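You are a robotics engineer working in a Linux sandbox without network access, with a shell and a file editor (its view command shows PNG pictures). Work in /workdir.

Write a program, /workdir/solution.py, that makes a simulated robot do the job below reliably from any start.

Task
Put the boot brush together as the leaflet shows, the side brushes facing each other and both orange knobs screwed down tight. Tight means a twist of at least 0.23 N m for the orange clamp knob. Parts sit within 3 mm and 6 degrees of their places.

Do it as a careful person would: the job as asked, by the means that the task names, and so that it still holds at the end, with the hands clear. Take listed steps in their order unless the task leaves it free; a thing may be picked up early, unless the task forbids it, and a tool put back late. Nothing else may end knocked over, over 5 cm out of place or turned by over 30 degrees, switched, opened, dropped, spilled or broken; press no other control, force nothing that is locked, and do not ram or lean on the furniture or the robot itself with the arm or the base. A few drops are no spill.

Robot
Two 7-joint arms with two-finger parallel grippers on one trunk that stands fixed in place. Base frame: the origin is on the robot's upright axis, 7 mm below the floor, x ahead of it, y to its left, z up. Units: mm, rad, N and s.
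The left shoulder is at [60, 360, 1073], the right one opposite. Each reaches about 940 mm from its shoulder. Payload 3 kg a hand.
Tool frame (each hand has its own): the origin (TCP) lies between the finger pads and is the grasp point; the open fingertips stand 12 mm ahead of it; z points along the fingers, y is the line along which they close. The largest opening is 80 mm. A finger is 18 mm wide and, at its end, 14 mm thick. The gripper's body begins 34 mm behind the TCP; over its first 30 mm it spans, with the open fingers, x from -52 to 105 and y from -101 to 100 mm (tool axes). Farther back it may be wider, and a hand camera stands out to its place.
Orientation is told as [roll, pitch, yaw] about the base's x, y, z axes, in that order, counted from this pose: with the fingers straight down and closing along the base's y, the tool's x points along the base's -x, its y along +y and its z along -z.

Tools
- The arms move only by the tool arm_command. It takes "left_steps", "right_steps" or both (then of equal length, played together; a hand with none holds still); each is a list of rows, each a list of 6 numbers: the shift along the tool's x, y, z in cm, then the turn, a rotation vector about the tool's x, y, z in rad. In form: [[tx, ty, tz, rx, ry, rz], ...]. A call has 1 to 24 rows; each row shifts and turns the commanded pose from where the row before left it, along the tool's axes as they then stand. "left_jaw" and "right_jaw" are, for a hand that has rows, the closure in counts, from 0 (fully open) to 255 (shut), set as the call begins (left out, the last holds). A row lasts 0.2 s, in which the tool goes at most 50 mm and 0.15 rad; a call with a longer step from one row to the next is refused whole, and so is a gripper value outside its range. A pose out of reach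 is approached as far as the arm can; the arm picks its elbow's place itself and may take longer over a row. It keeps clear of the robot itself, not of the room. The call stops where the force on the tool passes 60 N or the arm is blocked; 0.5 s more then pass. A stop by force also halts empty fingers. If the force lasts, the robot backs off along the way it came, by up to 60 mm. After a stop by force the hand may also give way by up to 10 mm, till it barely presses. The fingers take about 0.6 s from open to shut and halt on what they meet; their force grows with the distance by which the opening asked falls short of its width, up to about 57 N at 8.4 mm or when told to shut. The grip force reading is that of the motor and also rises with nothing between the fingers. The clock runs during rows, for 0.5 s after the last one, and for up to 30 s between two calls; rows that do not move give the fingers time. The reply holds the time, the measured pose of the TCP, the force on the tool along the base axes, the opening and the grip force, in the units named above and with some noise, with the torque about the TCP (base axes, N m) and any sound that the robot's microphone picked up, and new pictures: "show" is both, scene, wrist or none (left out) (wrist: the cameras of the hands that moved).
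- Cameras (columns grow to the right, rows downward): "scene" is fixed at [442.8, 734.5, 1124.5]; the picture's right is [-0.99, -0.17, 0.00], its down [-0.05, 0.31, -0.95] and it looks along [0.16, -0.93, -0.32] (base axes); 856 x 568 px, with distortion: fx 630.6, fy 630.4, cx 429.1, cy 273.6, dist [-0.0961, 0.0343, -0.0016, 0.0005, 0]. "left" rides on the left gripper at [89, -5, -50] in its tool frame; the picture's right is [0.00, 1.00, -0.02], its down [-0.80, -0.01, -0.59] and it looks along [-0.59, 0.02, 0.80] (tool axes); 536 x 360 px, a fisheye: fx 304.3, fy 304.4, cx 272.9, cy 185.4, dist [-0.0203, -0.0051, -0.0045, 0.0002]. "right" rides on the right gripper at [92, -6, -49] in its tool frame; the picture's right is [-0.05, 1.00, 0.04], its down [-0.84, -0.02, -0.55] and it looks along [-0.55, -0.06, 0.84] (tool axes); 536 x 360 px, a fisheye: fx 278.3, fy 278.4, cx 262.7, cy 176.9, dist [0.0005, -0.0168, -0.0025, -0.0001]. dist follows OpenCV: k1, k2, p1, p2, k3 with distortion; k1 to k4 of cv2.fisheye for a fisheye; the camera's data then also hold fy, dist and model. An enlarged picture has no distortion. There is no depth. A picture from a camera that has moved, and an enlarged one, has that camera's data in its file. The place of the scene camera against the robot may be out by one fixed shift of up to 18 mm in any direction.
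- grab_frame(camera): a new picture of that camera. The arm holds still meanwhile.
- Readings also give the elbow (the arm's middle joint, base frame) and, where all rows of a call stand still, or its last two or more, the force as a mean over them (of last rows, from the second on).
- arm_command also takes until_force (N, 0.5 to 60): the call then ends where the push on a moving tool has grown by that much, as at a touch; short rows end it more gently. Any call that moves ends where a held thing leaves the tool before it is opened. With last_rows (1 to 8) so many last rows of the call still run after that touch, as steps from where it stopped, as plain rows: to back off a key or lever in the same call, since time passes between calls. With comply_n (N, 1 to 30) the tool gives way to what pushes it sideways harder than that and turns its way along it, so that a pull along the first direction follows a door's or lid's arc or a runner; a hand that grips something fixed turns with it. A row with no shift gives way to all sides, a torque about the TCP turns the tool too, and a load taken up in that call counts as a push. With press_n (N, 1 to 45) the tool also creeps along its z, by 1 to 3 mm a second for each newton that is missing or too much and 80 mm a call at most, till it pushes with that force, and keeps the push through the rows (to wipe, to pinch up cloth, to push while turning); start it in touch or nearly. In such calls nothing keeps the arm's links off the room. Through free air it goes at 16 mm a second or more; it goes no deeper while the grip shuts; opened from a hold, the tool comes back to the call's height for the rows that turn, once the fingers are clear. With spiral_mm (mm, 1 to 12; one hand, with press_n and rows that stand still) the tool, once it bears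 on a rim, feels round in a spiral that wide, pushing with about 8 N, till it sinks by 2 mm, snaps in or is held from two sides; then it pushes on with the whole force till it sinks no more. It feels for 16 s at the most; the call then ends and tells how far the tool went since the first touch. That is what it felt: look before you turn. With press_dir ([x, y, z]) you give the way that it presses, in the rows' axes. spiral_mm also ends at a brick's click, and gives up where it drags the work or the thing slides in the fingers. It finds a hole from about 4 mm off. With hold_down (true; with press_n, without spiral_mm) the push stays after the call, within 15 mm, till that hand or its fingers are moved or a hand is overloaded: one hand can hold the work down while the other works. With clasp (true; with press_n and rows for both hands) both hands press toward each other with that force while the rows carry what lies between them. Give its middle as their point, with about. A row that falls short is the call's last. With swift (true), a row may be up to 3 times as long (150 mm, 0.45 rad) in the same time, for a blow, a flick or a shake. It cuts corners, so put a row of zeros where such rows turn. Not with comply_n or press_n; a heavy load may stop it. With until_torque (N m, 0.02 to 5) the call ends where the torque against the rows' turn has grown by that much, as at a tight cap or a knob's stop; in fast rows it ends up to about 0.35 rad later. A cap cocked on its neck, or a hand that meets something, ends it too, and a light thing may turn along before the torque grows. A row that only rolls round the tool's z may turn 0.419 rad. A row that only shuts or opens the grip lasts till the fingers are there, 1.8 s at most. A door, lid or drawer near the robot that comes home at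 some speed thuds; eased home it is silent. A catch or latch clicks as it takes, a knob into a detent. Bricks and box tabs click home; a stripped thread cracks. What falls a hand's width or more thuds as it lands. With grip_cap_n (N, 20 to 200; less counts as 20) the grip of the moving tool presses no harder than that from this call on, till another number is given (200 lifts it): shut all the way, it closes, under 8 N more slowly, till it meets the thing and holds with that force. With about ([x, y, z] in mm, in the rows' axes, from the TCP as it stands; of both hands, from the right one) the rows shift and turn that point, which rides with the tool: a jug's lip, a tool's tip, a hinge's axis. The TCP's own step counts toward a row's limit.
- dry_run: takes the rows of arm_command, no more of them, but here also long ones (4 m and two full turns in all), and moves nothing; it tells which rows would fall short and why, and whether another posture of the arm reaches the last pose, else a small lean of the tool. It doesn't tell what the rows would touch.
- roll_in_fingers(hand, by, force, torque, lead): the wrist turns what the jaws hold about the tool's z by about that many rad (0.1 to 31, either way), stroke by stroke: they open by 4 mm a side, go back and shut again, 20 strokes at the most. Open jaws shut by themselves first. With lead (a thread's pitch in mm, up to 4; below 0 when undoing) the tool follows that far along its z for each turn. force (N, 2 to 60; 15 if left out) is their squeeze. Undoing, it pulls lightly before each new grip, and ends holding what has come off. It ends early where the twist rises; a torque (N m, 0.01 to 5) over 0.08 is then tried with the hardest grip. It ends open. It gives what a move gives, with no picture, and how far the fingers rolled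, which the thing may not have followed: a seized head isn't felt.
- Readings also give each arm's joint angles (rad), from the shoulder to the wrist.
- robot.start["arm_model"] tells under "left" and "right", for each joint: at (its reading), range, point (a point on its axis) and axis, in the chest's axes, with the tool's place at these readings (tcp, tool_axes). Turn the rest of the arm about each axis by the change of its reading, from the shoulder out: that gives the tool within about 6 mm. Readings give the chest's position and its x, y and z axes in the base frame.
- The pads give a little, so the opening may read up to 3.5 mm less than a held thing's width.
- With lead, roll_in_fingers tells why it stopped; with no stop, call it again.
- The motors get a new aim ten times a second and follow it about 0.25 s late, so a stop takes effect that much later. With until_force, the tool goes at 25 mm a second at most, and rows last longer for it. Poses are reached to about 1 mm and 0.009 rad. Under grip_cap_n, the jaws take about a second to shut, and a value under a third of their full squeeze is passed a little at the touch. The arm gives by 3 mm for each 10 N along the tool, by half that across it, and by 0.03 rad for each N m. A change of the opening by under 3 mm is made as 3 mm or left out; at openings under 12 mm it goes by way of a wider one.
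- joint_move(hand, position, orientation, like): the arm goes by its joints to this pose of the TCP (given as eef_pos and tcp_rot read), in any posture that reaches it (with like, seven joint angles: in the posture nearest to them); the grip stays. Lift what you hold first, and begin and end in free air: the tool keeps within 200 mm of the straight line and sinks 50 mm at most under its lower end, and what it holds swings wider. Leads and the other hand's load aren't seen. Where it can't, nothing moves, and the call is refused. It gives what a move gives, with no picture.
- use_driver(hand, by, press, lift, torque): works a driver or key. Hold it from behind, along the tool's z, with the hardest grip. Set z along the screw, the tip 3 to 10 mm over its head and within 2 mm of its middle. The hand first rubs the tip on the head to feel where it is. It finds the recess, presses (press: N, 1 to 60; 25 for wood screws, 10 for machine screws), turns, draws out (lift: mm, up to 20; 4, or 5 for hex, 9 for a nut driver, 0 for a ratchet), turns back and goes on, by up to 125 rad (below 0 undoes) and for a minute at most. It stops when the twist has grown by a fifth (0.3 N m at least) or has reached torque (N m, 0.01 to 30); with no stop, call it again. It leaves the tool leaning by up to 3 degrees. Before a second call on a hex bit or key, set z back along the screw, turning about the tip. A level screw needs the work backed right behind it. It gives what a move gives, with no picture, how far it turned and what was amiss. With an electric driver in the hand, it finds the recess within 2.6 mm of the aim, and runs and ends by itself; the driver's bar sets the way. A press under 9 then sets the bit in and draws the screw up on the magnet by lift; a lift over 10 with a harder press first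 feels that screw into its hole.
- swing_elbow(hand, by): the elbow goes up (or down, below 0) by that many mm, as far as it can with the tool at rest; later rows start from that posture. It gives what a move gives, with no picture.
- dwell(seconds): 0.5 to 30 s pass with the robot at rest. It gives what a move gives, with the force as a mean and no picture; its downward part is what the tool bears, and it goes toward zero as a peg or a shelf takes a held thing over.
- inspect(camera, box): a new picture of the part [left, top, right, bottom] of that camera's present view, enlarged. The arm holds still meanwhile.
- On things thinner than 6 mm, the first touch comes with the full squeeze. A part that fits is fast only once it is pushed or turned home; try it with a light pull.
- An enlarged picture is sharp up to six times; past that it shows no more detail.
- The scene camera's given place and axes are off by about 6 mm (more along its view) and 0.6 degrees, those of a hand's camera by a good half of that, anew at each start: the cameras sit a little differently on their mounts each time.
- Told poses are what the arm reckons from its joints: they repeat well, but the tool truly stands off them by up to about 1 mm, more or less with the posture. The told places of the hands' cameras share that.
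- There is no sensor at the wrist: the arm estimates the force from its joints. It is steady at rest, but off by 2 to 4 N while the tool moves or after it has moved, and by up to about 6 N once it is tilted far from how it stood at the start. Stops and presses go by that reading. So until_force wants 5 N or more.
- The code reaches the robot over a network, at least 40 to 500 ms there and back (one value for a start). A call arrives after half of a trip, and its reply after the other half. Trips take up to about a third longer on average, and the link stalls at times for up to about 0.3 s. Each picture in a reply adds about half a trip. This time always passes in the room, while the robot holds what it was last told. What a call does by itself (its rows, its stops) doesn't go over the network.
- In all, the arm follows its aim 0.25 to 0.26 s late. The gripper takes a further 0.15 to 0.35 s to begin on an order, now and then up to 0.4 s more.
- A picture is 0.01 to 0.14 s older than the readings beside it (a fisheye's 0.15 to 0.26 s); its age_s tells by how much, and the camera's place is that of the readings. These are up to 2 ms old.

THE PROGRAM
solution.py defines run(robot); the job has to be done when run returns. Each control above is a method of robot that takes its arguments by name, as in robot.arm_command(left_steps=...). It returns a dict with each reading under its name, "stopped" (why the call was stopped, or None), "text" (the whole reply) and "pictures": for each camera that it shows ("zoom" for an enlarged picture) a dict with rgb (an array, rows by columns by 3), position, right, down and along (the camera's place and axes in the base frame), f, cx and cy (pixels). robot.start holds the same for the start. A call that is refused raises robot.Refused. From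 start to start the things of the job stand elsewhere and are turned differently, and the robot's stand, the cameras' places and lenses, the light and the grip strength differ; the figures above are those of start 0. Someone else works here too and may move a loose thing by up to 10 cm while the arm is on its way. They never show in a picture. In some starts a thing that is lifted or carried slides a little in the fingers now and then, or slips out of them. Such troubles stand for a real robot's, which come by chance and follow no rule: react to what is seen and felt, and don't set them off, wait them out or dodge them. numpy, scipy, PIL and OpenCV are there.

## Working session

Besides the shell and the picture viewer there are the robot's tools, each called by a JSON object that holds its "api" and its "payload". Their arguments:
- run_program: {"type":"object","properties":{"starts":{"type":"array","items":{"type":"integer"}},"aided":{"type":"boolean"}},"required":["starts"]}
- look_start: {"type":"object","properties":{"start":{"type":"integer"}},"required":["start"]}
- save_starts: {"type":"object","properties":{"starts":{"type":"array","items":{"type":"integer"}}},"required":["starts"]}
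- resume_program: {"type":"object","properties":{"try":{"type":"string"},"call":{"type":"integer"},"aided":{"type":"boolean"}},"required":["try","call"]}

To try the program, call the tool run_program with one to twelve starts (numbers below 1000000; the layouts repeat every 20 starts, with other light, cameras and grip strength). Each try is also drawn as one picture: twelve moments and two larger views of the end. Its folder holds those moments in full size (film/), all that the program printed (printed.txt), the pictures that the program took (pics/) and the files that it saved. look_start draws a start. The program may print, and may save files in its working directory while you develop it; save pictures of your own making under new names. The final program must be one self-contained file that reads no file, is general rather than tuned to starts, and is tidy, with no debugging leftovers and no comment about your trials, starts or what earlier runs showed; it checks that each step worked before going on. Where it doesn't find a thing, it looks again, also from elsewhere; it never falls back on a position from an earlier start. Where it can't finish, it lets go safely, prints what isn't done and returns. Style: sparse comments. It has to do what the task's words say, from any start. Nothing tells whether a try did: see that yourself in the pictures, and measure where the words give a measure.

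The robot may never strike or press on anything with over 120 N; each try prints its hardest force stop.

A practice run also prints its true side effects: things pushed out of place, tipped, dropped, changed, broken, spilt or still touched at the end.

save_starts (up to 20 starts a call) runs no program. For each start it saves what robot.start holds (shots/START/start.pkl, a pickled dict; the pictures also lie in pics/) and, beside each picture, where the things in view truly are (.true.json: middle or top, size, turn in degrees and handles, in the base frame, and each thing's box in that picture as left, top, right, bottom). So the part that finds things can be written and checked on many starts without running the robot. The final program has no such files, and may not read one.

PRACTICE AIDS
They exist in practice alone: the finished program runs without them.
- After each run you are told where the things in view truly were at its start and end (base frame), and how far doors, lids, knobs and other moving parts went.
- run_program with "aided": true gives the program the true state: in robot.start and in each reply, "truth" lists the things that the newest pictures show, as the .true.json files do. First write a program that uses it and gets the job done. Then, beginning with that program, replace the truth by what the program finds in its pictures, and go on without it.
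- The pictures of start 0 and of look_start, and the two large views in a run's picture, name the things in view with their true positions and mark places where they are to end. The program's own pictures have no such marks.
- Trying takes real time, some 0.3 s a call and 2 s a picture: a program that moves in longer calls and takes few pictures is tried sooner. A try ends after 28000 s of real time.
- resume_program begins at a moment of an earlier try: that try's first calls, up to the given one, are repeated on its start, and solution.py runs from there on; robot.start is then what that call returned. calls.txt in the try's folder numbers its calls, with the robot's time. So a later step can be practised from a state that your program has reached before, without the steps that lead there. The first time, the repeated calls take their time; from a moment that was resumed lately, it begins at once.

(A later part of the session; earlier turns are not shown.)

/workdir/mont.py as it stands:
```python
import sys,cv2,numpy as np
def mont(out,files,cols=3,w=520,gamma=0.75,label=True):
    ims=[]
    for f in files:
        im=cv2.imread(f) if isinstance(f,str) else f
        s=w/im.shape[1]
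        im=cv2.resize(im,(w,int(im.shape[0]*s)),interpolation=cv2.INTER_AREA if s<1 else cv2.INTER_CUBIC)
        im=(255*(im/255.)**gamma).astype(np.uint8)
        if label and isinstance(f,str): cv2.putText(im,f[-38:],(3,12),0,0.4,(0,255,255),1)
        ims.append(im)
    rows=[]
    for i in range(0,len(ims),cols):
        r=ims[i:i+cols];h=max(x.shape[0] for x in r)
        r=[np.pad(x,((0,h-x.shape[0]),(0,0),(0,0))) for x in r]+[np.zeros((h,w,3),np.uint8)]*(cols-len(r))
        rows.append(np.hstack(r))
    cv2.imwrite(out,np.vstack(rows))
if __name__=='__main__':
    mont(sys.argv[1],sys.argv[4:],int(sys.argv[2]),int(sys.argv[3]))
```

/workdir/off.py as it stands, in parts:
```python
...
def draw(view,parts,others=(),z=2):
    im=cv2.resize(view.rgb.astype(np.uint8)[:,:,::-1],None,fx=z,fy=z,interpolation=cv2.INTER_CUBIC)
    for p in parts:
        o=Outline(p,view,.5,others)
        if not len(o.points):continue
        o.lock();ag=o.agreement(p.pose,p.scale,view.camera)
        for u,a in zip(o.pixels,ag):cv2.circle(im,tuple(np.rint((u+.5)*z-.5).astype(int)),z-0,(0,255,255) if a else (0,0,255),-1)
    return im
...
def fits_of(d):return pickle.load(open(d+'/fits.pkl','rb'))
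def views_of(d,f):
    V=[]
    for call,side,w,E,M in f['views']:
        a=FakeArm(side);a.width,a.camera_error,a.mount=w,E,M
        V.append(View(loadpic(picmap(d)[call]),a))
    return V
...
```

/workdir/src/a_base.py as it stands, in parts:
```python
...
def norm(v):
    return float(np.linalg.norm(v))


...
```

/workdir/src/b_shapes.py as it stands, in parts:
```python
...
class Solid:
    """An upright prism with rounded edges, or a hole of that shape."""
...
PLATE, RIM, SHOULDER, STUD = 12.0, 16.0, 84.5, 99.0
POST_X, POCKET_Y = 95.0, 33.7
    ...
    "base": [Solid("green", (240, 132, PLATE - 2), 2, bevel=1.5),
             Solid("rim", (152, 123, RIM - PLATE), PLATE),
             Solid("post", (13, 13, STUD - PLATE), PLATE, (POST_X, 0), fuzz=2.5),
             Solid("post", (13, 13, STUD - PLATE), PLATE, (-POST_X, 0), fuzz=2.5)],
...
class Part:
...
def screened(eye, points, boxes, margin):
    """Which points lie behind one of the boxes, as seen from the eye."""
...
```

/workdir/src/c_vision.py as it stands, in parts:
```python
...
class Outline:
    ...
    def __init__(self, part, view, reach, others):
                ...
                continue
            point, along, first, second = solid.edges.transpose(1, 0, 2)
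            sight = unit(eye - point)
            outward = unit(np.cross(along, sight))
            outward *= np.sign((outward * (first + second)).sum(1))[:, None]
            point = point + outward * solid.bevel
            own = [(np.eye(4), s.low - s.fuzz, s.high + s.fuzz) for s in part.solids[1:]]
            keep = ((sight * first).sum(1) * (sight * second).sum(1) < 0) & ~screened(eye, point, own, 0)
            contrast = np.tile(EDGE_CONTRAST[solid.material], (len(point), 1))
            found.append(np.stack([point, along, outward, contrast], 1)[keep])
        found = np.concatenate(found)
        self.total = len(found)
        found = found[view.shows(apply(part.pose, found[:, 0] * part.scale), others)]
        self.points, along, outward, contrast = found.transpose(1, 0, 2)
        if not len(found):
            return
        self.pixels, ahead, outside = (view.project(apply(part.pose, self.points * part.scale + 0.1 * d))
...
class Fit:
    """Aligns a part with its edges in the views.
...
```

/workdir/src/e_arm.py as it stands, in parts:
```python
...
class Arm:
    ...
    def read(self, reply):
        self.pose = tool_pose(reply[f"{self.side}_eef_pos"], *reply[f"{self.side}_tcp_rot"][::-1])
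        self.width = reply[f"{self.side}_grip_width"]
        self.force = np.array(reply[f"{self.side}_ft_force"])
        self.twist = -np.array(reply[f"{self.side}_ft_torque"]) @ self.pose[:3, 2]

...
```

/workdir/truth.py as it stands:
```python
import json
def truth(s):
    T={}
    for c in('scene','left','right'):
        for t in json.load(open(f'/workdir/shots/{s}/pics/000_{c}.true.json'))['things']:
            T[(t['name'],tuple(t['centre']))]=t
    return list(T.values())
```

```bash
cd /workdir && grep -n "left the tool" runs/017_start*/log.txt | cut -c1-260; grep -n "check_hold" runs/017_start*/log.txt | grep fit# | cut -c1-220 | head -70
```

```text
runs/017_start3/log.txt:138:74|183    cmd r 4 {'until_force': 12} [579.8, -74.1, 839.4] [0.003, -0.003, 1.543] F [1.8, -1.1, 1.7] Tz -0.14 w 31.5 stopped in row 2 (right hand): the held thing left the tool; the commanded pose is now the measured one 
runs/017_start3/log.txt:139:74|183 ! FAILED line_up stopped in row 2 (right hand): the held thing left the tool; the commanded pose is now the measured one
runs/017_start3/log.txt:140:74|183 ! FAILED fit stopped in row 2 (right hand): the held thing left the tool; the commanded pose is now the measured one
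runs/017_start3/log.txt:141:74|183 ! FAILED step stopped in row 2 (right hand): the held thing left the tool; the commanded pose is now the measured one
runs/017_start11/log.txt:74:42|87   fit#35 check_hold tread brush sup 1.00 n 21 d [-0.4  0.7  0.  -0.  -0.  -0. ] [608.   -9.2 774.8] y159.9 t0.2 ERR [-0.  -0.2 -1.3] -0.1 tilt 0
runs/017_start11/log.txt:75:42|87   fit#36 check_hold tread brush sup 1.00 n 21 d [-0.4  0.7 -0.   0.   0.9  0. ] [608.2  -9.2 774.8] y159.9 t1.0 ERR [-0.1 -0.2 -1.3] -0.1 tilt 0
runs/017_start11/log.txt:138:77|163   fit#54 check_hold tread brush sup 1.00 n 21 d [ 0.  -0.2 -0.   0.  -0.   0. ] [608.4  -7.9 775.1] y160.1 t0.4 ERR [ 0.3  0.  -1. ] 0.1 tilt 0
runs/017_start11/log.txt:139:77|163   fit#55 check_hold tread brush sup 1.00 n 21 d [ 0.3 -0.2 -1.   0.  -1.   0. ] [608.3  -7.9 776.1] y160.1 t1.0 ERR [ 0.5 -0.1  0. ] 0.1 tilt 0
runs/017_start11/log.txt:202:112|236   fit#73 check_hold tread brush sup 1.00 n 21 d [-0.1 -0.4 -0.  -0.   0.   0. ] [607.8  -9.1 774.4] y160.2 t0.1 ERR [-1.1 -0.1 -1.6] 0.2 tilt 0
runs/017_start11/log.txt:203:112|236   fit#74 check_hold tread brush sup 1.00 n 21 d [-0.2 -0.4  0.2 -0.   0.3  0. ] [607.8  -9.1 774.2] y160.2 t0.4 ERR [-1.1 -0.2 -1.9] 0.2 tilt 0
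runs/017_start11/log.txt:302:165|338   fit#108 check_hold tread brush sup 1.00 n 21 d [ 0.2  0.8 -0.   0.   0.  -0. ] [607.5  -8.6 774.3] y160.2 t0.1 ERR [ 0.5  0.4 -1.8] 0.2 tilt 0
runs/017_start11/log.txt:303:165|338   fit#109 check_hold tread brush sup 1.00 n 21 d [ 0.2  0.8 -0.4 -0.   0.5 -0. ] [607.3  -8.6 774.6] y160.2 t0.5 ERR [ 0.5  0.4 -1.4] 0.2 tilt 0
runs/017_start11/log.txt:365:199|406   fit#127 check_hold tread brush sup 1.00 n 21 d [ 0.   0.1  0.   0.  -0.   0. ] [608.5  -9.9 774.3] y160.1 t0.3 ERR [ 0.4 -1.  -0.7] 0.1 tilt 0
runs/017_start11/log.txt:366:199|406   fit#128 check_hold tread brush sup 1.00 n 21 d [ 0.   0.1 -0.1 -0.  -0.4  0. ] [608.3  -9.9 774.5] y160.1 t0.4 ERR [ 0.4 -1.  -0.6] 0.1 tilt 0
runs/017_start11/log.txt:429:234|480   fit#146 check_hold tread brush sup 1.00 n 21 d [ 0.2 -0.   0.  -0.  -0.  -0. ] [607.1  -9.3 775.1] y160.1 t0.1 ERR [-0.9  0.8 -1. ] 0.1 tilt 0
runs/017_start11/log.txt:430:234|480   fit#147 check_hold tread brush sup 1.00 n 21 d [ 0.1 -0.   0.3 -0.   0.2 -0. ] [607.1  -9.2 774.8] y160.1 t0.2 ERR [-0.9  0.8 -1.2] 0.1 tilt 0
runs/017_start11/log.txt:492:268|548   fit#165 check_hold tread brush sup 1.00 n 21 d [-0.2 -0.1  0.   0.  -0.  -0. ] [607.6  -9.  774.6] y160.3 t0.1 ERR [-1.4  0.  -1.5] 0.3 tilt 0
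runs/017_start11/log.txt:493:268|548   fit#166 check_hold tread brush sup 1.00 n 21 d [-0.1 -0.1 -0.3 -0.  -0.2  0. ] [607.6  -9.  774.9] y160.3 t0.2 ERR [-1.4  0.  -1.2] 0.3 tilt 0
runs/017_start11/log.txt:554:302|617   fit#183 check_hold tread brush sup 1.00 n 21 d [ 0.1  0.2  0.   0.  -0.  -0. ] [607.5 -10.1 774.3] y160.4 t0.1 ERR [ 0.5 -0.1 -0.8] 0.4 tilt 0
runs/017_start11/log.txt:555:302|617   fit#184 check_hold tread brush sup 1.00 n 21 d [-0.1  0.6  3.5 -0.   0.4 -0. ] [607.7  -9.7 770.7] y160.4 t0.5 ERR [ 0.8  0.3 -4.3] 0.4 tilt 0
runs/017_start11/log.txt:617:336|684   fit#202 check_hold tread brush sup 1.00 n 21 d [ 0.3  0.9  0.  -0.  -0.  -0. ] [608.3  -9.5 774.8] y160.0 t0.3 ERR [ 0.4 -0.5 -1.3] -0.0 tilt 0
runs/017_start11/log.txt:618:336|684   fit#203 check_hold tread brush sup 1.00 n 21 d [ 0.3  0.9 -0.1 -0.   0.6 -0. ] [608.5  -9.5 774.9] y160.0 t0.3 ERR [ 0.4 -0.5 -1.2] -0.0 tilt 0
runs/017_start11/log.txt:680:370|755   fit#221 check_hold tread brush sup 1.00 n 21 d [-0.6  0.8  0.   0.  -0.  -0. ] [608.2  -8.8 774.4] y159.8 t0.1 ERR [ 1.2  0.3 -1.6] -0.2 tilt 0
runs/017_start11/log.txt:681:370|755   fit#222 check_hold tread brush sup 1.00 n 21 d [-0.3  0.7 -0.6  0.   0.  -0. ] [608.   -8.7 775.1] y159.8 t0.1 ERR [ 1.   0.3 -1. ] -0.2 tilt 0
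runs/017_start11/log.txt:742:403|819   fit#240 check_hold tread brush sup 1.00 n 21 d [-0.5 -0.1 -0.   0.   0.   0. ] [607.4  -8.8 774.5] y159.9 t0.1 ERR [-0.6  0.3 -1.5] 0.9 tilt 0
runs/017_start11/log.txt:743:403|819   fit#241 check_hold tread brush sup 1.00 n 21 d [-0.3 -0.1 -0.1 -0.   0.4  0. ] [607.   -8.6 774.6] y159.9 t0.4 ERR [-0.8  0.3 -1.4] 0.9 tilt 0
runs/017_start11/log.txt:781:425|874   fit#246 check_hold tread brush sup 1.00 n 21 d [-0.4 -0.5  0.   0.   0.  -0. ] [629.   52.6 774.3] y157.4 t0.2 ERR [-0.9 -0.5 -1.7] 0.4 tilt 0
runs/017_start11/log.txt:782:425|874   fit#247 check_hold tread brush sup 1.00 n 21 d [-0.  -0.5 -1.4  0.  -1.2  0. ] [629.1  52.5 775.8] y157.4 t1.0 ERR [-1.2 -0.3 -0.3] 0.4 tilt 0
runs/017_start11/log.txt:843:459|945   fit#264 check_hold tread brush sup 1.00 n 21 d [ 0.1 -0.5  0.   0.  -0.  -0. ] [629.4  53.  775.2] y157.5 t0.1 ERR [-1.6  0.  -0.8] 0.5 tilt 0
runs/017_start11/log.txt:844:459|945   fit#265 check_hold tread brush sup 1.00 n 21 d [ 0.1 -0.5 -0.  -0.   0.1 -0. ] [629.4  53.  775.3] y157.5 t0.0 ERR [-1.6  0.  -0.8] 0.5 tilt 0
runs/017_start11/log.txt:907:494|1019   fit#283 check_hold tread brush sup 1.00 n 21 d [ 0.3 -0.2 -0.  -0.  -0.  -0. ] [630.4  53.7 774.8] y157.0 t0.2 ERR [ 0.4 -0.4 -1.2] -0.0 tilt 0
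runs/017_start11/log.txt:908:494|1019   fit#284 check_hold tread brush sup 1.00 n 21 d [ 0.3 -0.2 -0.2  0.  -0.1  0. ] [630.4  53.7 775. ] y157.0 t0.2 ERR [ 0.4 -0.4 -1. ] -0.0 tilt 0
runs/017_start11/log.txt:971:529|1090   fit#302 check_hold tread brush sup 1.00 n 21 d [-0.5 -0.3  0.   0.  -0.   0. ] [630.5  53.7 775.5] y157.4 t0.2 ERR [-0.4 -0.2 -1.6] 0.4 tilt 0
runs/017_start11/log.txt:972:529|1090   fit#303 check_hold tread brush sup 1.00 n 21 d [-0.2 -0.3 -0.5  0.   0.   0. ] [630.2  53.9 776. ] y157.4 t0.2 ERR [-0.7 -0.1 -1.1] 0.4 tilt 0
runs/017_start13/log.txt:75:43|99   fit#35 check_hold tread brush sup 1.00 n 21 d [-0.4 -0.1  0.  -0.   0.   0. ] [663.9  28.  779.2] y55.6 t0.1 ERR [-0.1  0.  -2.3] -0.4 tilt 0
runs/017_start13/log.txt:76:43|99   fit#36 check_hold tread brush sup 1.00 n 21 d [-0.4 -0.  -0.1 -0.  -0.9 -0. ] [664.   28.3 779.3] y55.6 t0.8 ERR [-0.1  0.  -2.2] -0.4 tilt 0
runs/017_start13/log.txt:138:77|173   fit#54 check_hold tread brush sup 1.00 n 21 d [-0.5 -0.4  0.  -0.  -0.  -0. ] [664.   27.8 778.8] y55.2 t0.1 ERR [-0.1 -0.2 -2.6] -0.8 tilt 0
runs/017_start13/log.txt:139:77|173   fit#55 check_hold tread brush sup 1.00 n 21 d [-0.6 -0.4  0.4  0.   0.1  0. ] [664.   27.9 778.4] y55.2 t0.0 ERR [ 0.  -0.1 -3. ] -0.8 tilt 0
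runs/017_start13/log.txt:202:111|251   fit#74 check_hold tread brush sup 0.95 n 20 d [-0.1  0.5 -0.   0.  -0.  -0. ] [663.6  27.9 779.3] y-124.5 t0.2 ERR [-0.5 -0.1 -2.2] -0.5 tilt 0
runs/017_start13/log.txt:203:111|251   fit#75 check_hold tread brush sup 1.00 n 21 d [-0.3  0.4  0.8  0.  -0.1 -0. ] [663.8  28.  778.5] y-124.5 t0.3 ERR [-0.2 -0.  -3. ] -0.5 tilt 0
runs/017_start13/log.txt:266:144|322   fit#95 check_hold tread brush sup 1.00 n 21 d [ 0.2  0.1  0.   0.  -0.  -0. ] [663.7  27.5 778.7] y55.6 t0.1 ERR [-0.4 -0.5 -1.7] 0.6 tilt 0
runs/017_start13/log.txt:267:144|322   fit#96 check_hold tread brush sup 1.00 n 21 d [-0.   0.1  1.4  0.   0.5  0. ] [663.6  27.5 777.3] y55.6 t0.5 ERR [-0.3 -0.3 -3.1] 0.6 tilt 0
runs/017_start13/log.txt:330:178|396   fit#115 check_hold tread brush sup 1.00 n 21 d [-0.6 -0.2  0.  -0.   0.   0. ] [664.2  27.8 778.6] y55.3 t0.3 ERR [ 0.1 -0.1 -1.8] 0.3 tilt 0
runs/017_start13/log.txt:331:178|396   fit#116 check_hold tread brush sup 1.00 n 21 d [-0.6 -0.2  0.   0.  -0.1  0. ] [664.2  27.9 778.6] y55.3 t0.3 ERR [ 0.1 -0.1 -1.8] 0.3 tilt 0
runs/017_start13/log.txt:367:199|442   fit#121 check_hold tread brush sup 1.00 n 21 d [ 0.2  0.2  0.  -0.  -0.  -0. ] [718.4  -9.8 779.2] y55.6 t0.2 ERR [-0.7  0.2 -2.2] -0.4 tilt 0
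runs/017_start13/log.txt:368:199|442   fit#122 check_hold tread brush sup 1.00 n 21 d [-0.   0.1  0.8  0.   0.1  0. ] [718.5  -9.7 778.4] y55.6 t0.1 ERR [-0.5  0.3 -3.1] -0.4 tilt 0
runs/017_start13/log.txt:429:233|515   fit#139 check_hold tread brush sup 0.81 n 17 d [ 0.5  0.1  0.   0.  -0.  -0. ] [718.6 -10.6 779.4] y55.5 t0.0 ERR [-0.4 -0.6 -1. ] 0.5 tilt 1
runs/017_start13/log.txt:430:233|515   fit#140 check_hold tread brush sup 0.95 n 20 d [ 0.1 -0.1  1.4  0.   0.5  0. ] [718.9 -10.5 778. ] y55.5 t0.5 ERR [ 0.  -0.3 -2.4] 0.5 tilt 1
runs/017_start13/log.txt:494:267|592   fit#160 check_hold tread brush sup 1.00 n 21 d [ 0.2  0.2  0.   0.  -0.   0. ] [718.8 -10.  779.4] y55.3 t0.2 ERR [ 0.8 -0.1 -2. ] 0.3 tilt 0
runs/017_start13/log.txt:495:267|592   fit#161 check_hold tread brush sup 1.00 n 21 d [ 0.1  0.2  0.5 -0.  -0.1 -0. ] [718.7 -10.1 778.9] y55.3 t0.2 ERR [ 0.8 -0.2 -2.5] 0.3 tilt 0
runs/017_start13/log.txt:556:301|668   fit#178 check_hold tread brush sup 1.00 n 21 d [ 0.1  0.2  0.  -0.  -0.   0. ] [718.2  -9.7 779.6] y55.4 t0.3 ERR [-0.8 -0.8 -1.9] -0.6 tilt 0
runs/017_start13/log.txt:557:301|668   fit#179 check_hold tread brush sup 1.00 n 21 d [-0.2  0.1  0.8  0.   0.2  0. ] [718.4  -9.5 778.8] y55.4 t0.1 ERR [-0.6 -0.5 -2.7] -0.6 tilt 0
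runs/017_start13/log.txt:617:334|740   fit#196 check_hold tread brush sup 0.95 n 20 d [ 0.4  0.7 -0.   0.  -0.   0. ] [717.6  -9.5 779.4] y55.3 t0.2 ERR [-1.5  0.4 -2.1] 0.3 tilt 0
runs/017_start13/log.txt:618:334|740   fit#197 check_hold tread brush sup 1.00 n 21 d [ 0.2  0.4  2.5 -0.   0.5  0. ] [718.   -9.7 776.9] y55.3 t0.4 ERR [-1.   0.4 -4.6] 0.3 tilt 0
runs/017_start13/log.txt:687:372|822   fit#217 check_hold tread brush sup 1.00 n 21 d [ 0.2  0.5  0.  -0.   0.  -0. ] [717.4  -9.1 778.8] y55.5 t0.1 ERR [-0.5 -0.1 -1.6] 0.5 tilt 0
runs/017_start13/log.txt:688:372|822   fit#218 check_hold tread brush sup 1.00 n 21 d [ 0.2  0.5 -0.1 -0.  -0.3 -0. ] [717.5  -9.  778.9] y55.5 t0.3 ERR [-0.5 -0.1 -1.5] 0.5 tilt 0
runs/017_start13/log.txt:726:394|878   fit#223 check_hold riser sup 0.85 n 29 d [-0.2 -0.2 -0.   0.   0.   0. ] [741.1  85.3 860.9] y55.1 t0.1 ERR [-0.8 -0.7 -2. ] 0.1 tilt 0
runs/017_start13/log.txt:727:394|878   fit#224 check_hold riser sup 0.88 n 30 d [-0.7 -0.2  0.6  0.   0.3 -0. ] [741.4  85.1 860.3] y55.1 t0.3 ERR [-0.4 -0.9 -2.7] 0.1 tilt 0
runs/017_start13/log.txt:764:416|923   fit#229 check_hold riser sup 0.78 n 28 d [ 0.1  0.3 -0.  -0.  -0.  -0. ] [636.7 -66.4 860.6] y55.5 t0.1 ERR [-0.3  0.6 -1.4] -0.5 tilt 0
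runs/017_start13/log.txt:765:416|923   fit#230 check_hold riser sup 0.82 n 28 d [-0.   0.3  0.1  0.   0.1  0. ] [636.7 -66.5 860.5] y55.5 t0.2 ERR [-0.2  0.5 -1.5] -0.5 tilt 0
runs/017_start13/log.txt:802:438|971   fit#235 check_hold side brush sup 0.91 n 31 d [ 0.3 -0.2  0.   0.   0.  -0. ] [634.6 -66.8 860.2] y55.1 t0.3 ERR [-0.1 -0.4 -1.1] 0.1 tilt 0
runs/017_start13/log.txt:803:438|971   fit#236 check_hold side brush sup 0.85 n 29 d [ 0.3 -0.2  0.5 -0.   0.8 -0. ] [634.4 -66.7 859.7] y55.1 t1.1 ERR [-0.1 -0.5 -1.6] 0.1 tilt 0
runs/017_start13/log.txt:807:440|973   fit#238 check_hold side brush sup 0.82 n 28 d [ 0.   0.1  0.   0.  -0.  -0. ] [636.7 -66.8 860.2] y55.6 t0.3 ERR [-1.1  0.6 -1.1] -0.4 tilt 0
runs/017_start13/log.txt:808:440|973   fit#239 check_hold side brush sup 0.85 n 29 d [ 0.1 -0.   0.4 -0.   1.  -0. ] [636.4 -66.7 859.8] y55.6 t1.2 ERR [-1.1  0.5 -1.6] -0.4 tilt 0
runs/017_start13/log.txt:848:464|1027   fit#244 check_hold side brush sup 0.91 n 62 d [ 0.5  0.3 -0.   0.   0.   0. ] [742.1  85.7 860.5] y-124.8 t0.2 ERR [-0.1  0.2 -1.8] 0.2 tilt 0
runs/017_start13/log.txt:849:464|1027   fit#245 check_hold side brush sup 0.91 n 61 d [ 0.5  0.3 -0.2 -0.  -0.  -0. ] [742.1  85.7 860.7] y-124.8 t0.2 ERR [-0.1  0.2 -1.6] 0.2 tilt 0
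runs/017_start13/log.txt:912:498|1100   fit#264 check_hold side brush sup 0.77 n 44 d [-0.2 -0.2  0.  -0.   0.  -0. ] [741.8  86.4 860.8] y-125.1 t0.2 ERR [-0.5 -0.1 -1.6] -0.1 tilt 1
runs/017_start13/log.txt:913:498|1100   fit#265 check_hold side brush sup 0.84 n 48 d [ 0.1 -0.2 -0.1 -0.   1.3 -0. ] [741.2  86.7 860.9] y-125.1 t1.2 ERR [-0.8  0.1 -1.5] -0.1 tilt 1
runs/017_start13/log.txt:951:520|1146   fit#270 check_hold knob sup 0.84 n 27 d [-0.3 -0.2  0.   0.  -0.   0. ] [742.5  86.3 859.8] y100.0 t0.1 ERR [ 0.5 -0.7 -1.9] 0.0 tilt 0
runs/017_start13/log.txt:952:520|1146   fit#271 check_hold knob sup 0.94 n 30 d [ 0.7 -0.1 -0.6 -0.   0.   0. ] [742.2  85.3 860.4] y100.0 t0.1 ERR [ 0.2 -1.7 -1.3] 0.0 tilt 0
runs/017_start13/log.txt:1012:554|1215   fit#287 check_hold knob sup 0.97 n 31 d [-0.4 -0.1  0.   0.   0.  -0. ] [741.1  86.3 860. ] y55.1 t0.0 ERR [ 0.1  0.3 -1.6] 0.1 tilt 0
runs/017_start13/log.txt:1013:554|1215   fit#288 check_hold knob sup 1.00 n 32 d [ 0.5 -0.  -0.6 -0.  -0.1 -0. ] [740.9  85.5 860.6] y55.1 t0.1 ERR [-0.1 -0.6 -1.1] 0.1 tilt 0
runs/017_start13/log.txt:1072:589|1290   fit#302 check_hold knob sup 0.92 n 24 d [ 0.1  0.2 -0.  -0.  -0.   0. ] [636.5 -66.7 860.8] y-124.6 t0.1 ERR [ 0.5  0.3 -1.9] 0.4 tilt 0
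runs/017_start13/log.txt:1073:589|1290   fit#303 check_hold knob sup 0.92 n 24 d [ 0.5  0.2 -0.3 -0.  -0.3 -0. ] [636.9 -66.5 861.1] y-124.6 t0.4 ERR [ 0.9  0.6 -1.6] 0.4 tilt 0
```

```bash
cd /workdir && sed -n 118,139p runs/017_start3/log.txt | cut -c1-230; echo; sed -n 296,306p runs/017_start8/log.txt | cut -c1-230; echo; sed -n 520,541p runs/017_start8/log.txt | cut -c1-230; echo; sed -n 243,252p runs/017_start11/log.txt | cut -c1-230
```

```text
63|149   fit#56 find_upright knob sup 0.97 n 162 d [-2.4 -1.5  0.   0.   0.  -2.3] [417.6 146.5 743.3] y35.2 t0.0 ERR [-1.4 -0.5 -1.6] 4.2 tilt 0
63|149 > step tread brush
63|149 > approach  
63|149 > next_move  
63|149 < next_move right cost 2.4 open 60 at [ 496. -216.  764.] lean [ 0. -0.  0.] -> seat [579.2 -73.7 754.8] y88.6 t0.0
64|157    cmd r 1 {'right_jaw': 64} [479.6, -436.5, 1070.6] [-0.003, 0.398, 0.0] F [1.5, 0.7, 1.9] Tz 0.01 w 60.0  
65|161    cmd r 15  [495.3, -216.0, 903.7] [-0.002, 0.003, 1.536] F [-1.2, -1.1, 3.1] Tz -0.05 w 60.0  
66|165    cmd r 4 {'until_force': 12} [495.8, -216.3, 823.0] [-0.002, 0.002, 1.534] F [0.2, -0.7, 4.0] Tz -0.03 w 60.0  
67|165   fit#57 approach tread brush sup 0.76 n 16 d [0.5 0.1 0.  0.  0.  0.1] [ 496.1 -216.   743.3] y88.2 t0.0 ERR [-0.9  0.  -1.6] 0.2 tilt 0
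67|165 > next_move  
67|165 < next_move right cost -2.1 open 60 at [ 496. -216.  764.] lean [ 0. -0.  0.] -> seat [579.2 -73.7 754.8] y88.6 t0.0
67|165 > take 
68|167    cmd r 1 {'right_jaw': 64} [495.7, -216.3, 823.0] [-0.002, 0.002, 1.534] F [0.1, -0.8, 4.0] Tz -0.02 w 60.0  
69|169    cmd r 2 {'until_force': 12} [495.7, -216.4, 823.0] [-0.002, 0.002, 1.543] F [0.7, -0.6, 3.3] Tz -0.06 w 60.0  
70|172    cmd r 3 {'until_force': 10} [495.7, -215.8, 763.8] [-0.002, 0.002, 1.543] F [1.2, -1.0, 2.2] Tz -0.03 w 60.0  
71|175    cmd r 1 {'right_jaw': 255} [495.6, -215.8, 763.9] [-0.004, 0.002, 1.543] F [1.7, -0.8, 1.0] Tz -0.02 w 41.4  
71|175 > fit right tread brush tread brush[579.2 -73.7 754.8] y88.6 t0.0
71|175 > line_up right tread brush tread brush[579.2 -73.7 754.8] y88.6 t0.0
72|177    cmd r 8  [496.0, -216.4, 903.4] [-0.002, 0.002, 1.543] F [2.3, -1.5, 0.1] Tz -0.1 w 41.4  
73|180    cmd r 7  [578.4, -73.1, 903.3] [0.003, -0.003, 1.545] F [1.2, -0.4, 1.3] Tz -0.15 w 41.4  
74|183    cmd r 4 {'until_force': 12} [579.8, -74.1, 839.4] [0.003, -0.003, 1.543] F [1.8, -1.1, 1.7] Tz -0.14 w 31.5 stopped in row 2 (right hand): the held thing left the tool; the commanded pose is now the measured one 
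74|183 ! FAILED line_up stopped in row 2 (right hand): the held thing left the tool; the commanded pose is now the measured one

166|333   fit#101 find_upright knob sup 0.93 n 250 d [  0.7   1.3   0.    0.    0.  -17.6] [620.7 301.3 742.1] y-17.6 t0.0 ERR [-0.3  1.3 -1.5] -6.6 tilt 0
166|333   fit#102 find_upright knob sup 0.93 n 209 d [-1.4  0.3  0.   0.   0.  24.9] [ 438.6 -159.7  742.1] y24.9 t0.0 ERR [-0.4  0.3 -1.5] 14.9 tilt 0
166|333 > step tread brush
166|333 > approach  
166|333 > next_move  
166|333 < next_move right cost 3.5 open 61 at [ 520. -119.  764.] lean [ 0. -0.  0.] -> seat [621.7  -3.8 754. ] y92.1 t0.0
167|339    cmd r 1 {'right_jaw': 59} [506.6, -410.5, 1070.9] [0.0, 0.4, -0.002] F [-0.1, 0.7, -1.1] Tz -0.08 w 62.1  
168|342    cmd r 15  [520.1, -118.2, 901.6] [0.0, 0.007, 1.609] F [-0.4, 0.9, 0.6] Tz 0.14 w 62.1  
169|346    cmd r 3 {'until_force': 12} [520.1, -119.0, 822.1] [0.0, 0.007, 1.608] F [1.5, 0.0, -0.4] Tz 0.13 w 62.1  
170|346   fit#103 approach tread brush sup 0.19 n 4 d [-0.2  5.1  0.   0.   0.  -6.2] [ 519.8 -113.4  742.1] y86.1 t0.0 ERR [-19.2  80.6  -2. ] -6.9 tilt 0
170|346 ! FAILED approach the tread brush is not where it was

286|572 < next_move left cost 4.1 open 61 at [601. 205. 764.] lean [ 0. -0.  0.] -> seat [622.   -3.4 754. ] y-87.9 t0.0
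287|578    cmd l 1 {'left_jaw': 59} [469.1, 439.5, 1070.0] [0.0, 0.4, -0.003] F [-1.4, -1.7, -0.7] Tz 0.07 w 62.1  
288|581    cmd l 9  [601.7, 205.2, 902.2] [-0.002, -0.003, 0.824] F [0.0, 0.2, 1.2] Tz 0.14 w 62.1  
289|585    cmd l 4 {'until_force': 12} [601.7, 204.6, 822.0] [-0.002, -0.002, 0.824] F [-1.5, -0.9, 0.8] Tz 0.33 w 62.1  
290|585   fit#170 approach tread brush sup 1.00 n 21 d [-0.9 -2.4  0.   0.   0.  -0.6] [590.3 191.3 742.1] y46.6 t0.0 ERR [-0.7 -0.7 -2. ] -0.4 tilt 0
290|585 > next_move  
290|585 < next_move left cost 3.0 open 61 at [611. 213. 764.] lean [ 0. -0.  0.] -> seat [622.   -3.4 754. ] y-87.9 t0.0
290|585 > take 
291|586    cmd l 1 {'left_jaw': 59} [601.7, 204.6, 822.1] [-0.002, -0.002, 0.824] F [-1.6, -1.0, 0.8] Tz 0.36 w 62.1  
292|587    cmd l 2 {'until_force': 12} [611.3, 213.3, 822.4] [-0.002, -0.002, 0.815] F [0.2, -1.3, 0.5] Tz 0.17 w 62.1  
293|591    cmd l 3 {'until_force': 10} [611.2, 213.4, 764.1] [-0.002, -0.002, 0.815] F [0.2, -1.8, 1.2] Tz 0.37 w 62.1  
294|592    cmd l 1 {'left_jaw': 255} [611.1, 213.5, 764.1] [-0.002, -0.002, 0.815] F [0.4, -1.5, 1.3] Tz 0.37 w 43.2  
294|592 > fit left tread brush tread brush[622.   -3.4 754. ] y-87.9 t0.0
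294|592 > line_up left tread brush tread brush[622.   -3.4 754. ] y-87.9 t0.0
295|594    cmd l 8  [610.9, 213.1, 901.9] [-0.002, -0.003, 0.815] F [-0.4, -1.7, 0.8] Tz 0.02 w 43.2  
296|599    cmd l 21  [623.4, -33.4, 902.1] [0.001, 0.002, -1.534] F [-0.4, -0.9, -1.2] Tz -0.03 w 43.2  
297|604    cmd l 4 {'until_force': 12} [622.9, -34.0, 798.2] [0.002, 0.002, -1.532] F [0.2, -1.1, -1.2] Tz 0.31 w 43.2  
298|604 > check_hold left 
298|604   fit#171 check_hold tread brush sup 0.00 n 0 d [0. 0. 0. 0. 0. 0.] [621.3  -3.6 776.6] y-87.8 t0.2 ERR [-0.6  0.4 -1.5] 0.2 tilt 0
298|604   fit#172 check_hold tread brush sup 0.00 n 0 d [0. 0. 0. 0. 0. 0.] [621.3  -3.6 776.6] y-87.8 t0.2 ERR [-0.6  0.4 -1.5] 0.2 tilt 0
298|604 ! FAILED check_hold the tread brush has shifted in the fingers
298|604 ! FAILED line_up the tread brush has shifted in the fingers

134|274   fit#90 find_upright knob sup 0.95 n 281 d [-2.4 -1.3  0.   0.   0.   8.5] [ 461.6 -189.3  741. ] y8.5 t0.0 ERR [-0.4  0.7 -1.6] 0.5 tilt 0
134|274 > step tread brush
134|274 > approach  
134|274 > next_move  
134|274 < next_move right cost 2.6 open 61 at [593. -95. 762.] lean [ 0. -0.  0.] -> seat [607.7  -9.2 752.9] y160.1 t0.0
135|282    cmd r 1 {'right_jaw': 59} [456.0, -394.3, 1069.8] [0.0, 0.4, 0.0] F [1.2, -0.8, 0.5] Tz -0.18 w 62.0  
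136|284    cmd r 10  [593.3, -95.5, 901.1] [-0.002, 0.0, -0.361] F [-0.6, -0.6, 0.1] Tz 0.11 w 62.0  
137|288    cmd r 4 {'until_force': 12} [593.6, -96.0, 821.2] [-0.002, -0.002, -0.361] F [-1.3, -0.5, 0.4] Tz 0.08 w 62.0  
138|288   fit#91 approach tread brush sup 0.00 n 0 d [-5.6  1.8  0.   0.   0.   0.3] [587.1 -93.2 741. ] y159.8 t0.0 ERR [80.1 11.8 -1.1] -0.2 tilt 0
138|288 ! FAILED approach the tread brush is not where it was
```

```bash
cd /workdir && cat > t8.py <<'E'
from off import *
ims=[]
for d,i in (('runs/017_start8',34),('runs/017_start8',171),('runs/017_start13',121),('runs/017_start13',270)):
    f=fits_of(d)[i];v=views_of(d,f)[-1];ims.append(cv2.resize(v.rgb.astype(np.uint8)[:,:,::-1],None,fx=2,fy=2,interpolation=cv2.INTER_CUBIC))
mont('tmp/a.png',ims,2,900)
E
python3 t8.py
```

```text
(no output)
```

View /workdir/tmp/a.png

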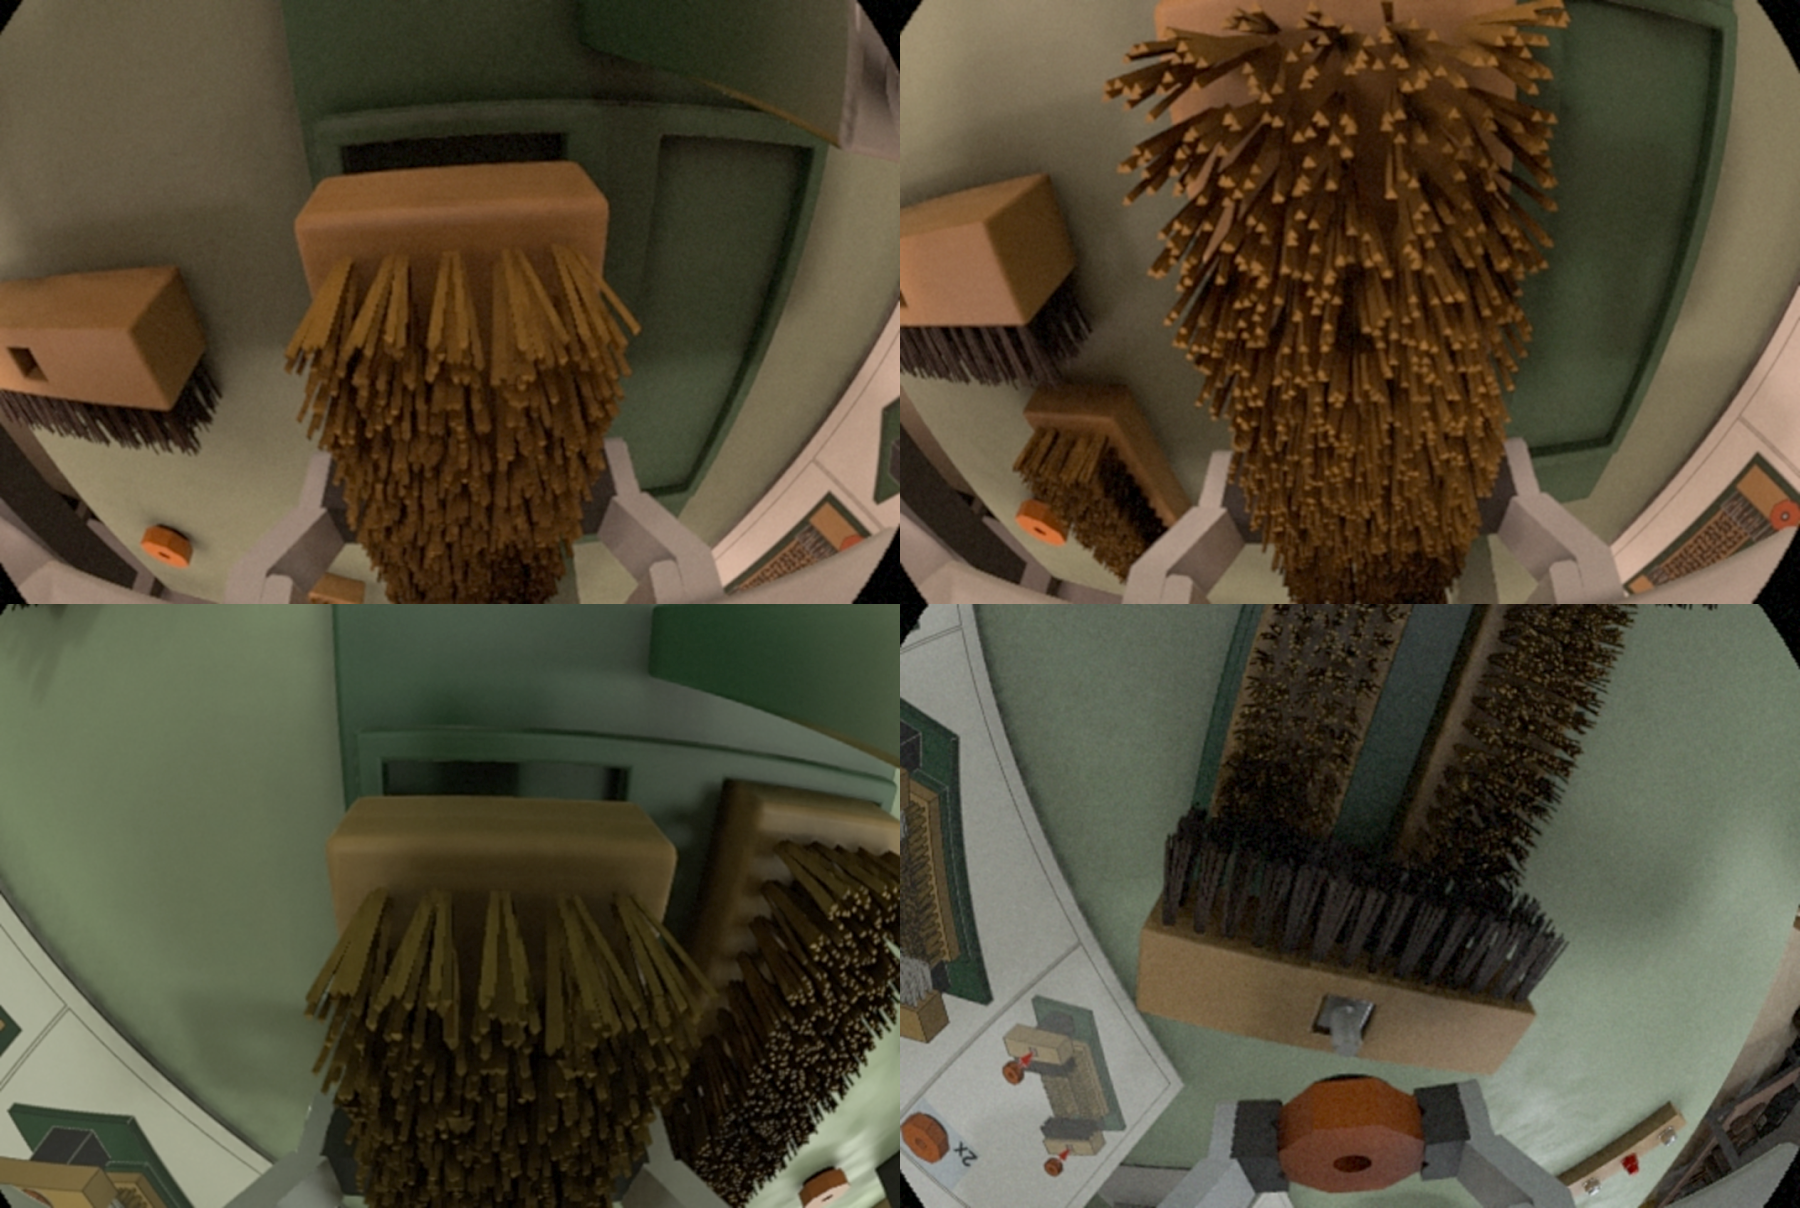

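```bash
cd /workdir && sed -n 329,348p runs/017_start13/log.txt | cut -c1-210; echo; sed -n 725,745p runs/017_start13/log.txt | cut -c1-210; echo; sed -n 806,826p runs/017_start13/log.txt | cut -c1-210
```

```text
178|396 > check_hold left 
178|396   fit#115 check_hold tread brush sup 1.00 n 21 d [-0.6 -0.2  0.  -0.   0.   0. ] [664.2  27.8 778.6] y55.3 t0.3 ERR [ 0.1 -0.1 -1.8] 0.3 tilt 0
178|396   fit#116 check_hold tread brush sup 1.00 n 21 d [-0.6 -0.2  0.   0.  -0.1  0. ] [664.2  27.9 778.6] y55.3 t0.3 ERR [ 0.1 -0.1 -1.8] 0.3 tilt 0
178|396   fit#117 track_base base sup 0.84 n 27 d [-0.2  0.3  0.   0.   0.   0.2] [690.9   9.4 745.4] y55.6 t0.0 ERR [-0.1  0.4 -1.1] -0.4 tilt 0
179|398    cmd l 2 {'until_force': 12} [655.2, 15.5, 800.8] [0.001, -0.005, 0.974] F [-0.5, 0.6, 0.3] Tz 0.07 w 42.0  
179|398 > insert left tread brush[663.7  28.  757.2] y55.6 t0.0
180|402    cmd l 14 {'until_force': 7} [655.4, 15.2, 778.3] [0.0, -0.002, 0.969] F [1.6, 1.4, 2.4] Tz -0.06 w 42.0 stopped in row 14 (left hand): the force on the tool changed by as much as was asked; the comma
180|402 < insert True
180|402 > release left
181|403    cmd l 1 {'left_jaw': 78} [655.4, 15.2, 778.3] [0.0, -0.002, 0.969] F [1.1, 1.6, 2.4] Tz -0.04 w 55.2  
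182|405    cmd l 5  [655.1, 14.8, 808.7] [0.0, -0.002, 0.969] F [2.0, 0.4, 0.3] Tz -0.09 w 55.2  
183|407    cmd l 5  [654.8, 15.0, 905.4] [0.0, -0.002, 0.969] F [-1.4, 0.3, 0.3] Tz -0.25 w 55.2  
183|407 > check_seat left tread brush
185|410    cmd l 8  [652.0, 0.9, 910.2] [0.002, -0.002, 0.208] F [0.2, -0.4, -1.1] Tz -0.15 w 55.2  
186|410   fit#118 track_base base sup 0.99 n 193 d [ 0.5 -0.2  0.   0.   0.  -0.2] [691.5   9.2 745.4] y55.4 t0.0 ERR [ 0.5  0.2 -1.1] -0.6 tilt 0
186|410   fit#119 check_seat tread brush sup 1.00 n 66 d [-0.1 -0.   1.3  0.   0.   0.2] [664.2  27.9 758.4] y55.6 t0.0 ERR [ 0.2 -0.1 -1. ] -0.4 tilt 0
186|410 > step tread brush
186|410 > approach  
186|410 > next_move  
186|410 < next_move right cost 3.8 open 61 at [521. -25. 766.] lean [ 0. -0.  0.] -> seat [718.6  -9.5 757.2] y55.4 t0.0

394|878 > check_hold left 
394|878   fit#223 check_hold riser sup 0.85 n 29 d [-0.2 -0.2 -0.   0.   0.   0. ] [741.1  85.3 860.9] y55.1 t0.1 ERR [-0.8 -0.7 -2. ] 0.1 tilt 0
394|878   fit#224 check_hold riser sup 0.88 n 30 d [-0.7 -0.2  0.6  0.   0.3 -0. ] [741.4  85.1 860.3] y55.1 t0.3 ERR [-0.4 -0.9 -2.7] 0.1 tilt 0
394|878   fit#225 track_base base sup 0.95 n 75 d [-0.1  0.2  0.   0.   0.  -0. ] [689.    9.8 745.4] y55.2 t0.0 ERR [ 0.  -0.2 -1.1] 0.2 tilt 0
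395|879    cmd l 2 {'until_force': 12} [742.3, 86.3, 896.7] [-0.002, 0.0, -0.607] F [0.3, -0.2, -0.5] Tz -0.05 w 29.4  
395|879 > insert left riser[742.1  86.1 757.2] y55.2 t0.0
396|885    cmd l 24 {'until_force': 7} [741.7, 86.6, 848.9] [-0.002, 0.0, -0.607] F [1.1, 0.3, -0.2] Tz 0.03 w 29.4  
397|890    cmd l 20 {'until_force': 7} [741.5, 86.3, 810.9] [-0.002, 0.0, -0.607] F [1.1, 0.4, -0.1] Tz -0.11 w 29.4  
397|890 < insert True
397|890 > release left
398|891    cmd l 1 {'left_jaw': 116} [741.5, 86.2, 811.0] [-0.002, 0.0, -0.607] F [1.1, 0.4, 0.2] Tz -0.12 w 43.2  
399|893    cmd l 5  [742.1, 86.7, 841.5] [-0.002, 0.0, -0.607] F [0.2, 0.0, -1.3] Tz -0.28 w 43.2  
400|895    cmd l 4  [741.7, 86.7, 905.2] [-0.002, 0.0, -0.607] F [2.0, -0.7, 0.0] Tz 0.01 w 43.2  
400|895 > check_seat left riser
402|897    cmd l 4  [659.2, 36.1, 909.6] [0.004, 0.003, -0.731] F [1.6, 0.0, 2.2] Tz 0.03 w 43.2  
403|897   fit#226 track_base base sup 0.91 n 136 d [ 0.3  0.3  0.   0.   0.  -0. ] [689.3  10.  745.4] y55.2 t0.0 ERR [ 0.3  0.  -1.1] 0.2 tilt 0
403|897   fit#227 check_seat riser sup 0.74 n 89 d [-1.6  0.1  1.6  0.   0.   1. ] [740.8  86.5 758.7] y56.2 t0.0 ERR [-0.2  0.5 -0.2] 1.2 tilt 0
403|897 > step riser
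403|897 > approach  
403|897 > next_move  
403|897 < next_move right cost 1.5 open 47 at [ 539. -218.  782.] lean [ 0. -0.  0.] -> seat [636.2 -66.3 757.2] y55.2 t0.0

440|973 > check_hold left 
440|973   fit#238 check_hold side brush sup 0.82 n 28 d [ 0.   0.1  0.   0.  -0.  -0. ] [636.7 -66.8 860.2] y55.6 t0.3 ERR [-1.1  0.6 -1.1] -0.4 tilt 0
440|973   fit#239 check_hold side brush sup 0.85 n 29 d [ 0.1 -0.   0.4 -0.   1.  -0. ] [636.4 -66.7 859.8] y55.6 t1.2 ERR [-1.1  0.5 -1.6] -0.4 tilt 0
440|973   fit#240 track_base base sup 0.93 n 53 d [-0.3  0.2  0.   0.   0.  -0.1] [689.3   9.9 745.4] y55.6 t0.0 ERR [ 0.3 -0.1 -1.1] 0.6 tilt 0
441|975    cmd l 2 {'until_force': 12} [644.0, -56.1, 879.4] [0.002, 0.005, -0.6] F [0.2, -1.8, -0.5] Tz -0.21 w 54.9  
441|975 > insert left side brush[636.8 -66.8 799.3] y55.6 t0.0
442|980    cmd l 24 {'until_force': 7} [642.8, -56.2, 846.8] [0.002, -0.002, -0.6] F [-0.6, 0.1, 0.0] Tz -0.01 w 54.9 stopped in row 20 (left hand): the force on the tool changed by as much as was asked; the co
442|980 > feel_in left 
443|984    cmd l 5 {'press_n': 9, 'spiral_mm': 2} [643.3, -55.4, 819.0] [-0.002, 0.0, -0.616] F [-0.8, -0.3, -1.2] Tz 0.21 w 54.9 stopped in row 5 (left hand): it sank and bears again, or is held from two sides
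444|985    cmd l 3 {'until_force': 7} [643.3, -55.5, 818.8] [0.0, -0.002, -0.616] F [-0.8, 0.1, -0.8] Tz 0.2 w 54.9 stopped in row 3 (left hand): the force on the tool changed by as much as was asked; the comma
444|985 < insert True
444|985 > release left
445|987    cmd l 1 {'left_jaw': 29} [643.4, -55.5, 818.9] [0.0, -0.002, -0.616] F [-0.8, 0.2, -1.0] Tz 0.21 w 70.8  
446|988    cmd l 5  [643.0, -55.5, 848.4] [0.0, -0.002, -0.616] F [0.2, 0.1, 0.4] Tz -0.29 w 70.8  
447|990    cmd l 4  [642.9, -55.1, 904.9] [0.0, -0.002, -0.616] F [0.9, -1.1, 0.1] Tz -0.08 w 70.8  
447|990 > check_seat left side brush
449|992    cmd l 3  [654.5, 29.7, 910.9] [0.0, -0.004, -0.51] F [0.8, -1.7, 0.1] Tz -0.2 w 70.8  
450|992   fit#241 track_base base sup 0.93 n 98 d [ 0.1 -0.1  0.   0.   0.   0. ] [689.5   9.8 745.4] y55.6 t0.0 ERR [ 0.5 -0.2 -1.1] 0.6 tilt 0
450|992   fit#242 check_seat side brush sup 0.88 n 95 d [-0.9  0.5  0.3  0.   0.  -1.1] [635.9 -66.3 799.6] y54.5 t0.0 ERR [-0.8  0.1 -1.8] -0.5 tilt 0
450|992 > step side brush
450|992 > approach  
```

```bash
cd /workdir && python3 - <<'E'
import re
p='src/b_shapes.py';s=open(p).read()
s=s.replace('''             Solid("rim", (152, 123, RIM - PLATE), PLATE),
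''','''             Solid("green", (152, 123, RIM - PLATE), PLATE, fuzz=-0.1),
             Solid("hole", (141.8, 46, RIM - PLATE), PLATE, (0, POCKET_Y)),
             Solid("hole", (141.8, 46, RIM - PLATE), PLATE, (0, -POCKET_Y)),
''')
open(p,'w').write(s)
p='src/c_vision.py';s=open(p).read()
s=s.replace('''            contrast = np.tile(''','''            alike = [(np.eye(4), s.low, s.high) for s in part.solids if s is not solid and s.material == solid.material]
            keep &= ~screened(eye, point - 40 * sight, alike, 0.3)
            contrast = np.tile(''')
open(p,'w').write(s)
E
cat > t8.py <<'E'
from off import *
ims=[]
for d,i in (('runs/017_start8',34),('runs/017_start13',117),('runs/017_start13',123),('runs/017_start11',37),('runs/017_start3',37),('runs/017_start13',12)):
    f=fits_of(d)[i];V=views_of(d,f);F=Fit(Part(f['kind'],f['p0'],f['scale']),V,f['spread'],f['others'])
    t=min(f['truth'],key=lambda t:norm(F.part.centre-t['centre']))
    print(f['who'],f['kind'],F.support,F.count,np.round(F.part.centre-t['centre'],1))
    ims.append(draw(V[-1],[F.part],f['others']))
mont('tmp/a.png',ims,3,620)
E
python3 t8.py
```

```text
track_base base 1.0 29 [ 1.3  0.8 -0.6]
track_base base 0.92 46 [ 0.3  0.2 -1.1]
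track_base base 0.7058823529411765 12 [-1.   0.8 -1.1]
track_base base 0.875 21 [-0.5 -0.2  0.3]
check_hold tread brush 0.7619047619047619 16 [-0.9 -0.2 -1.7]
find_base base 1.0 153 [-1.2  0.4 -0.2]
```

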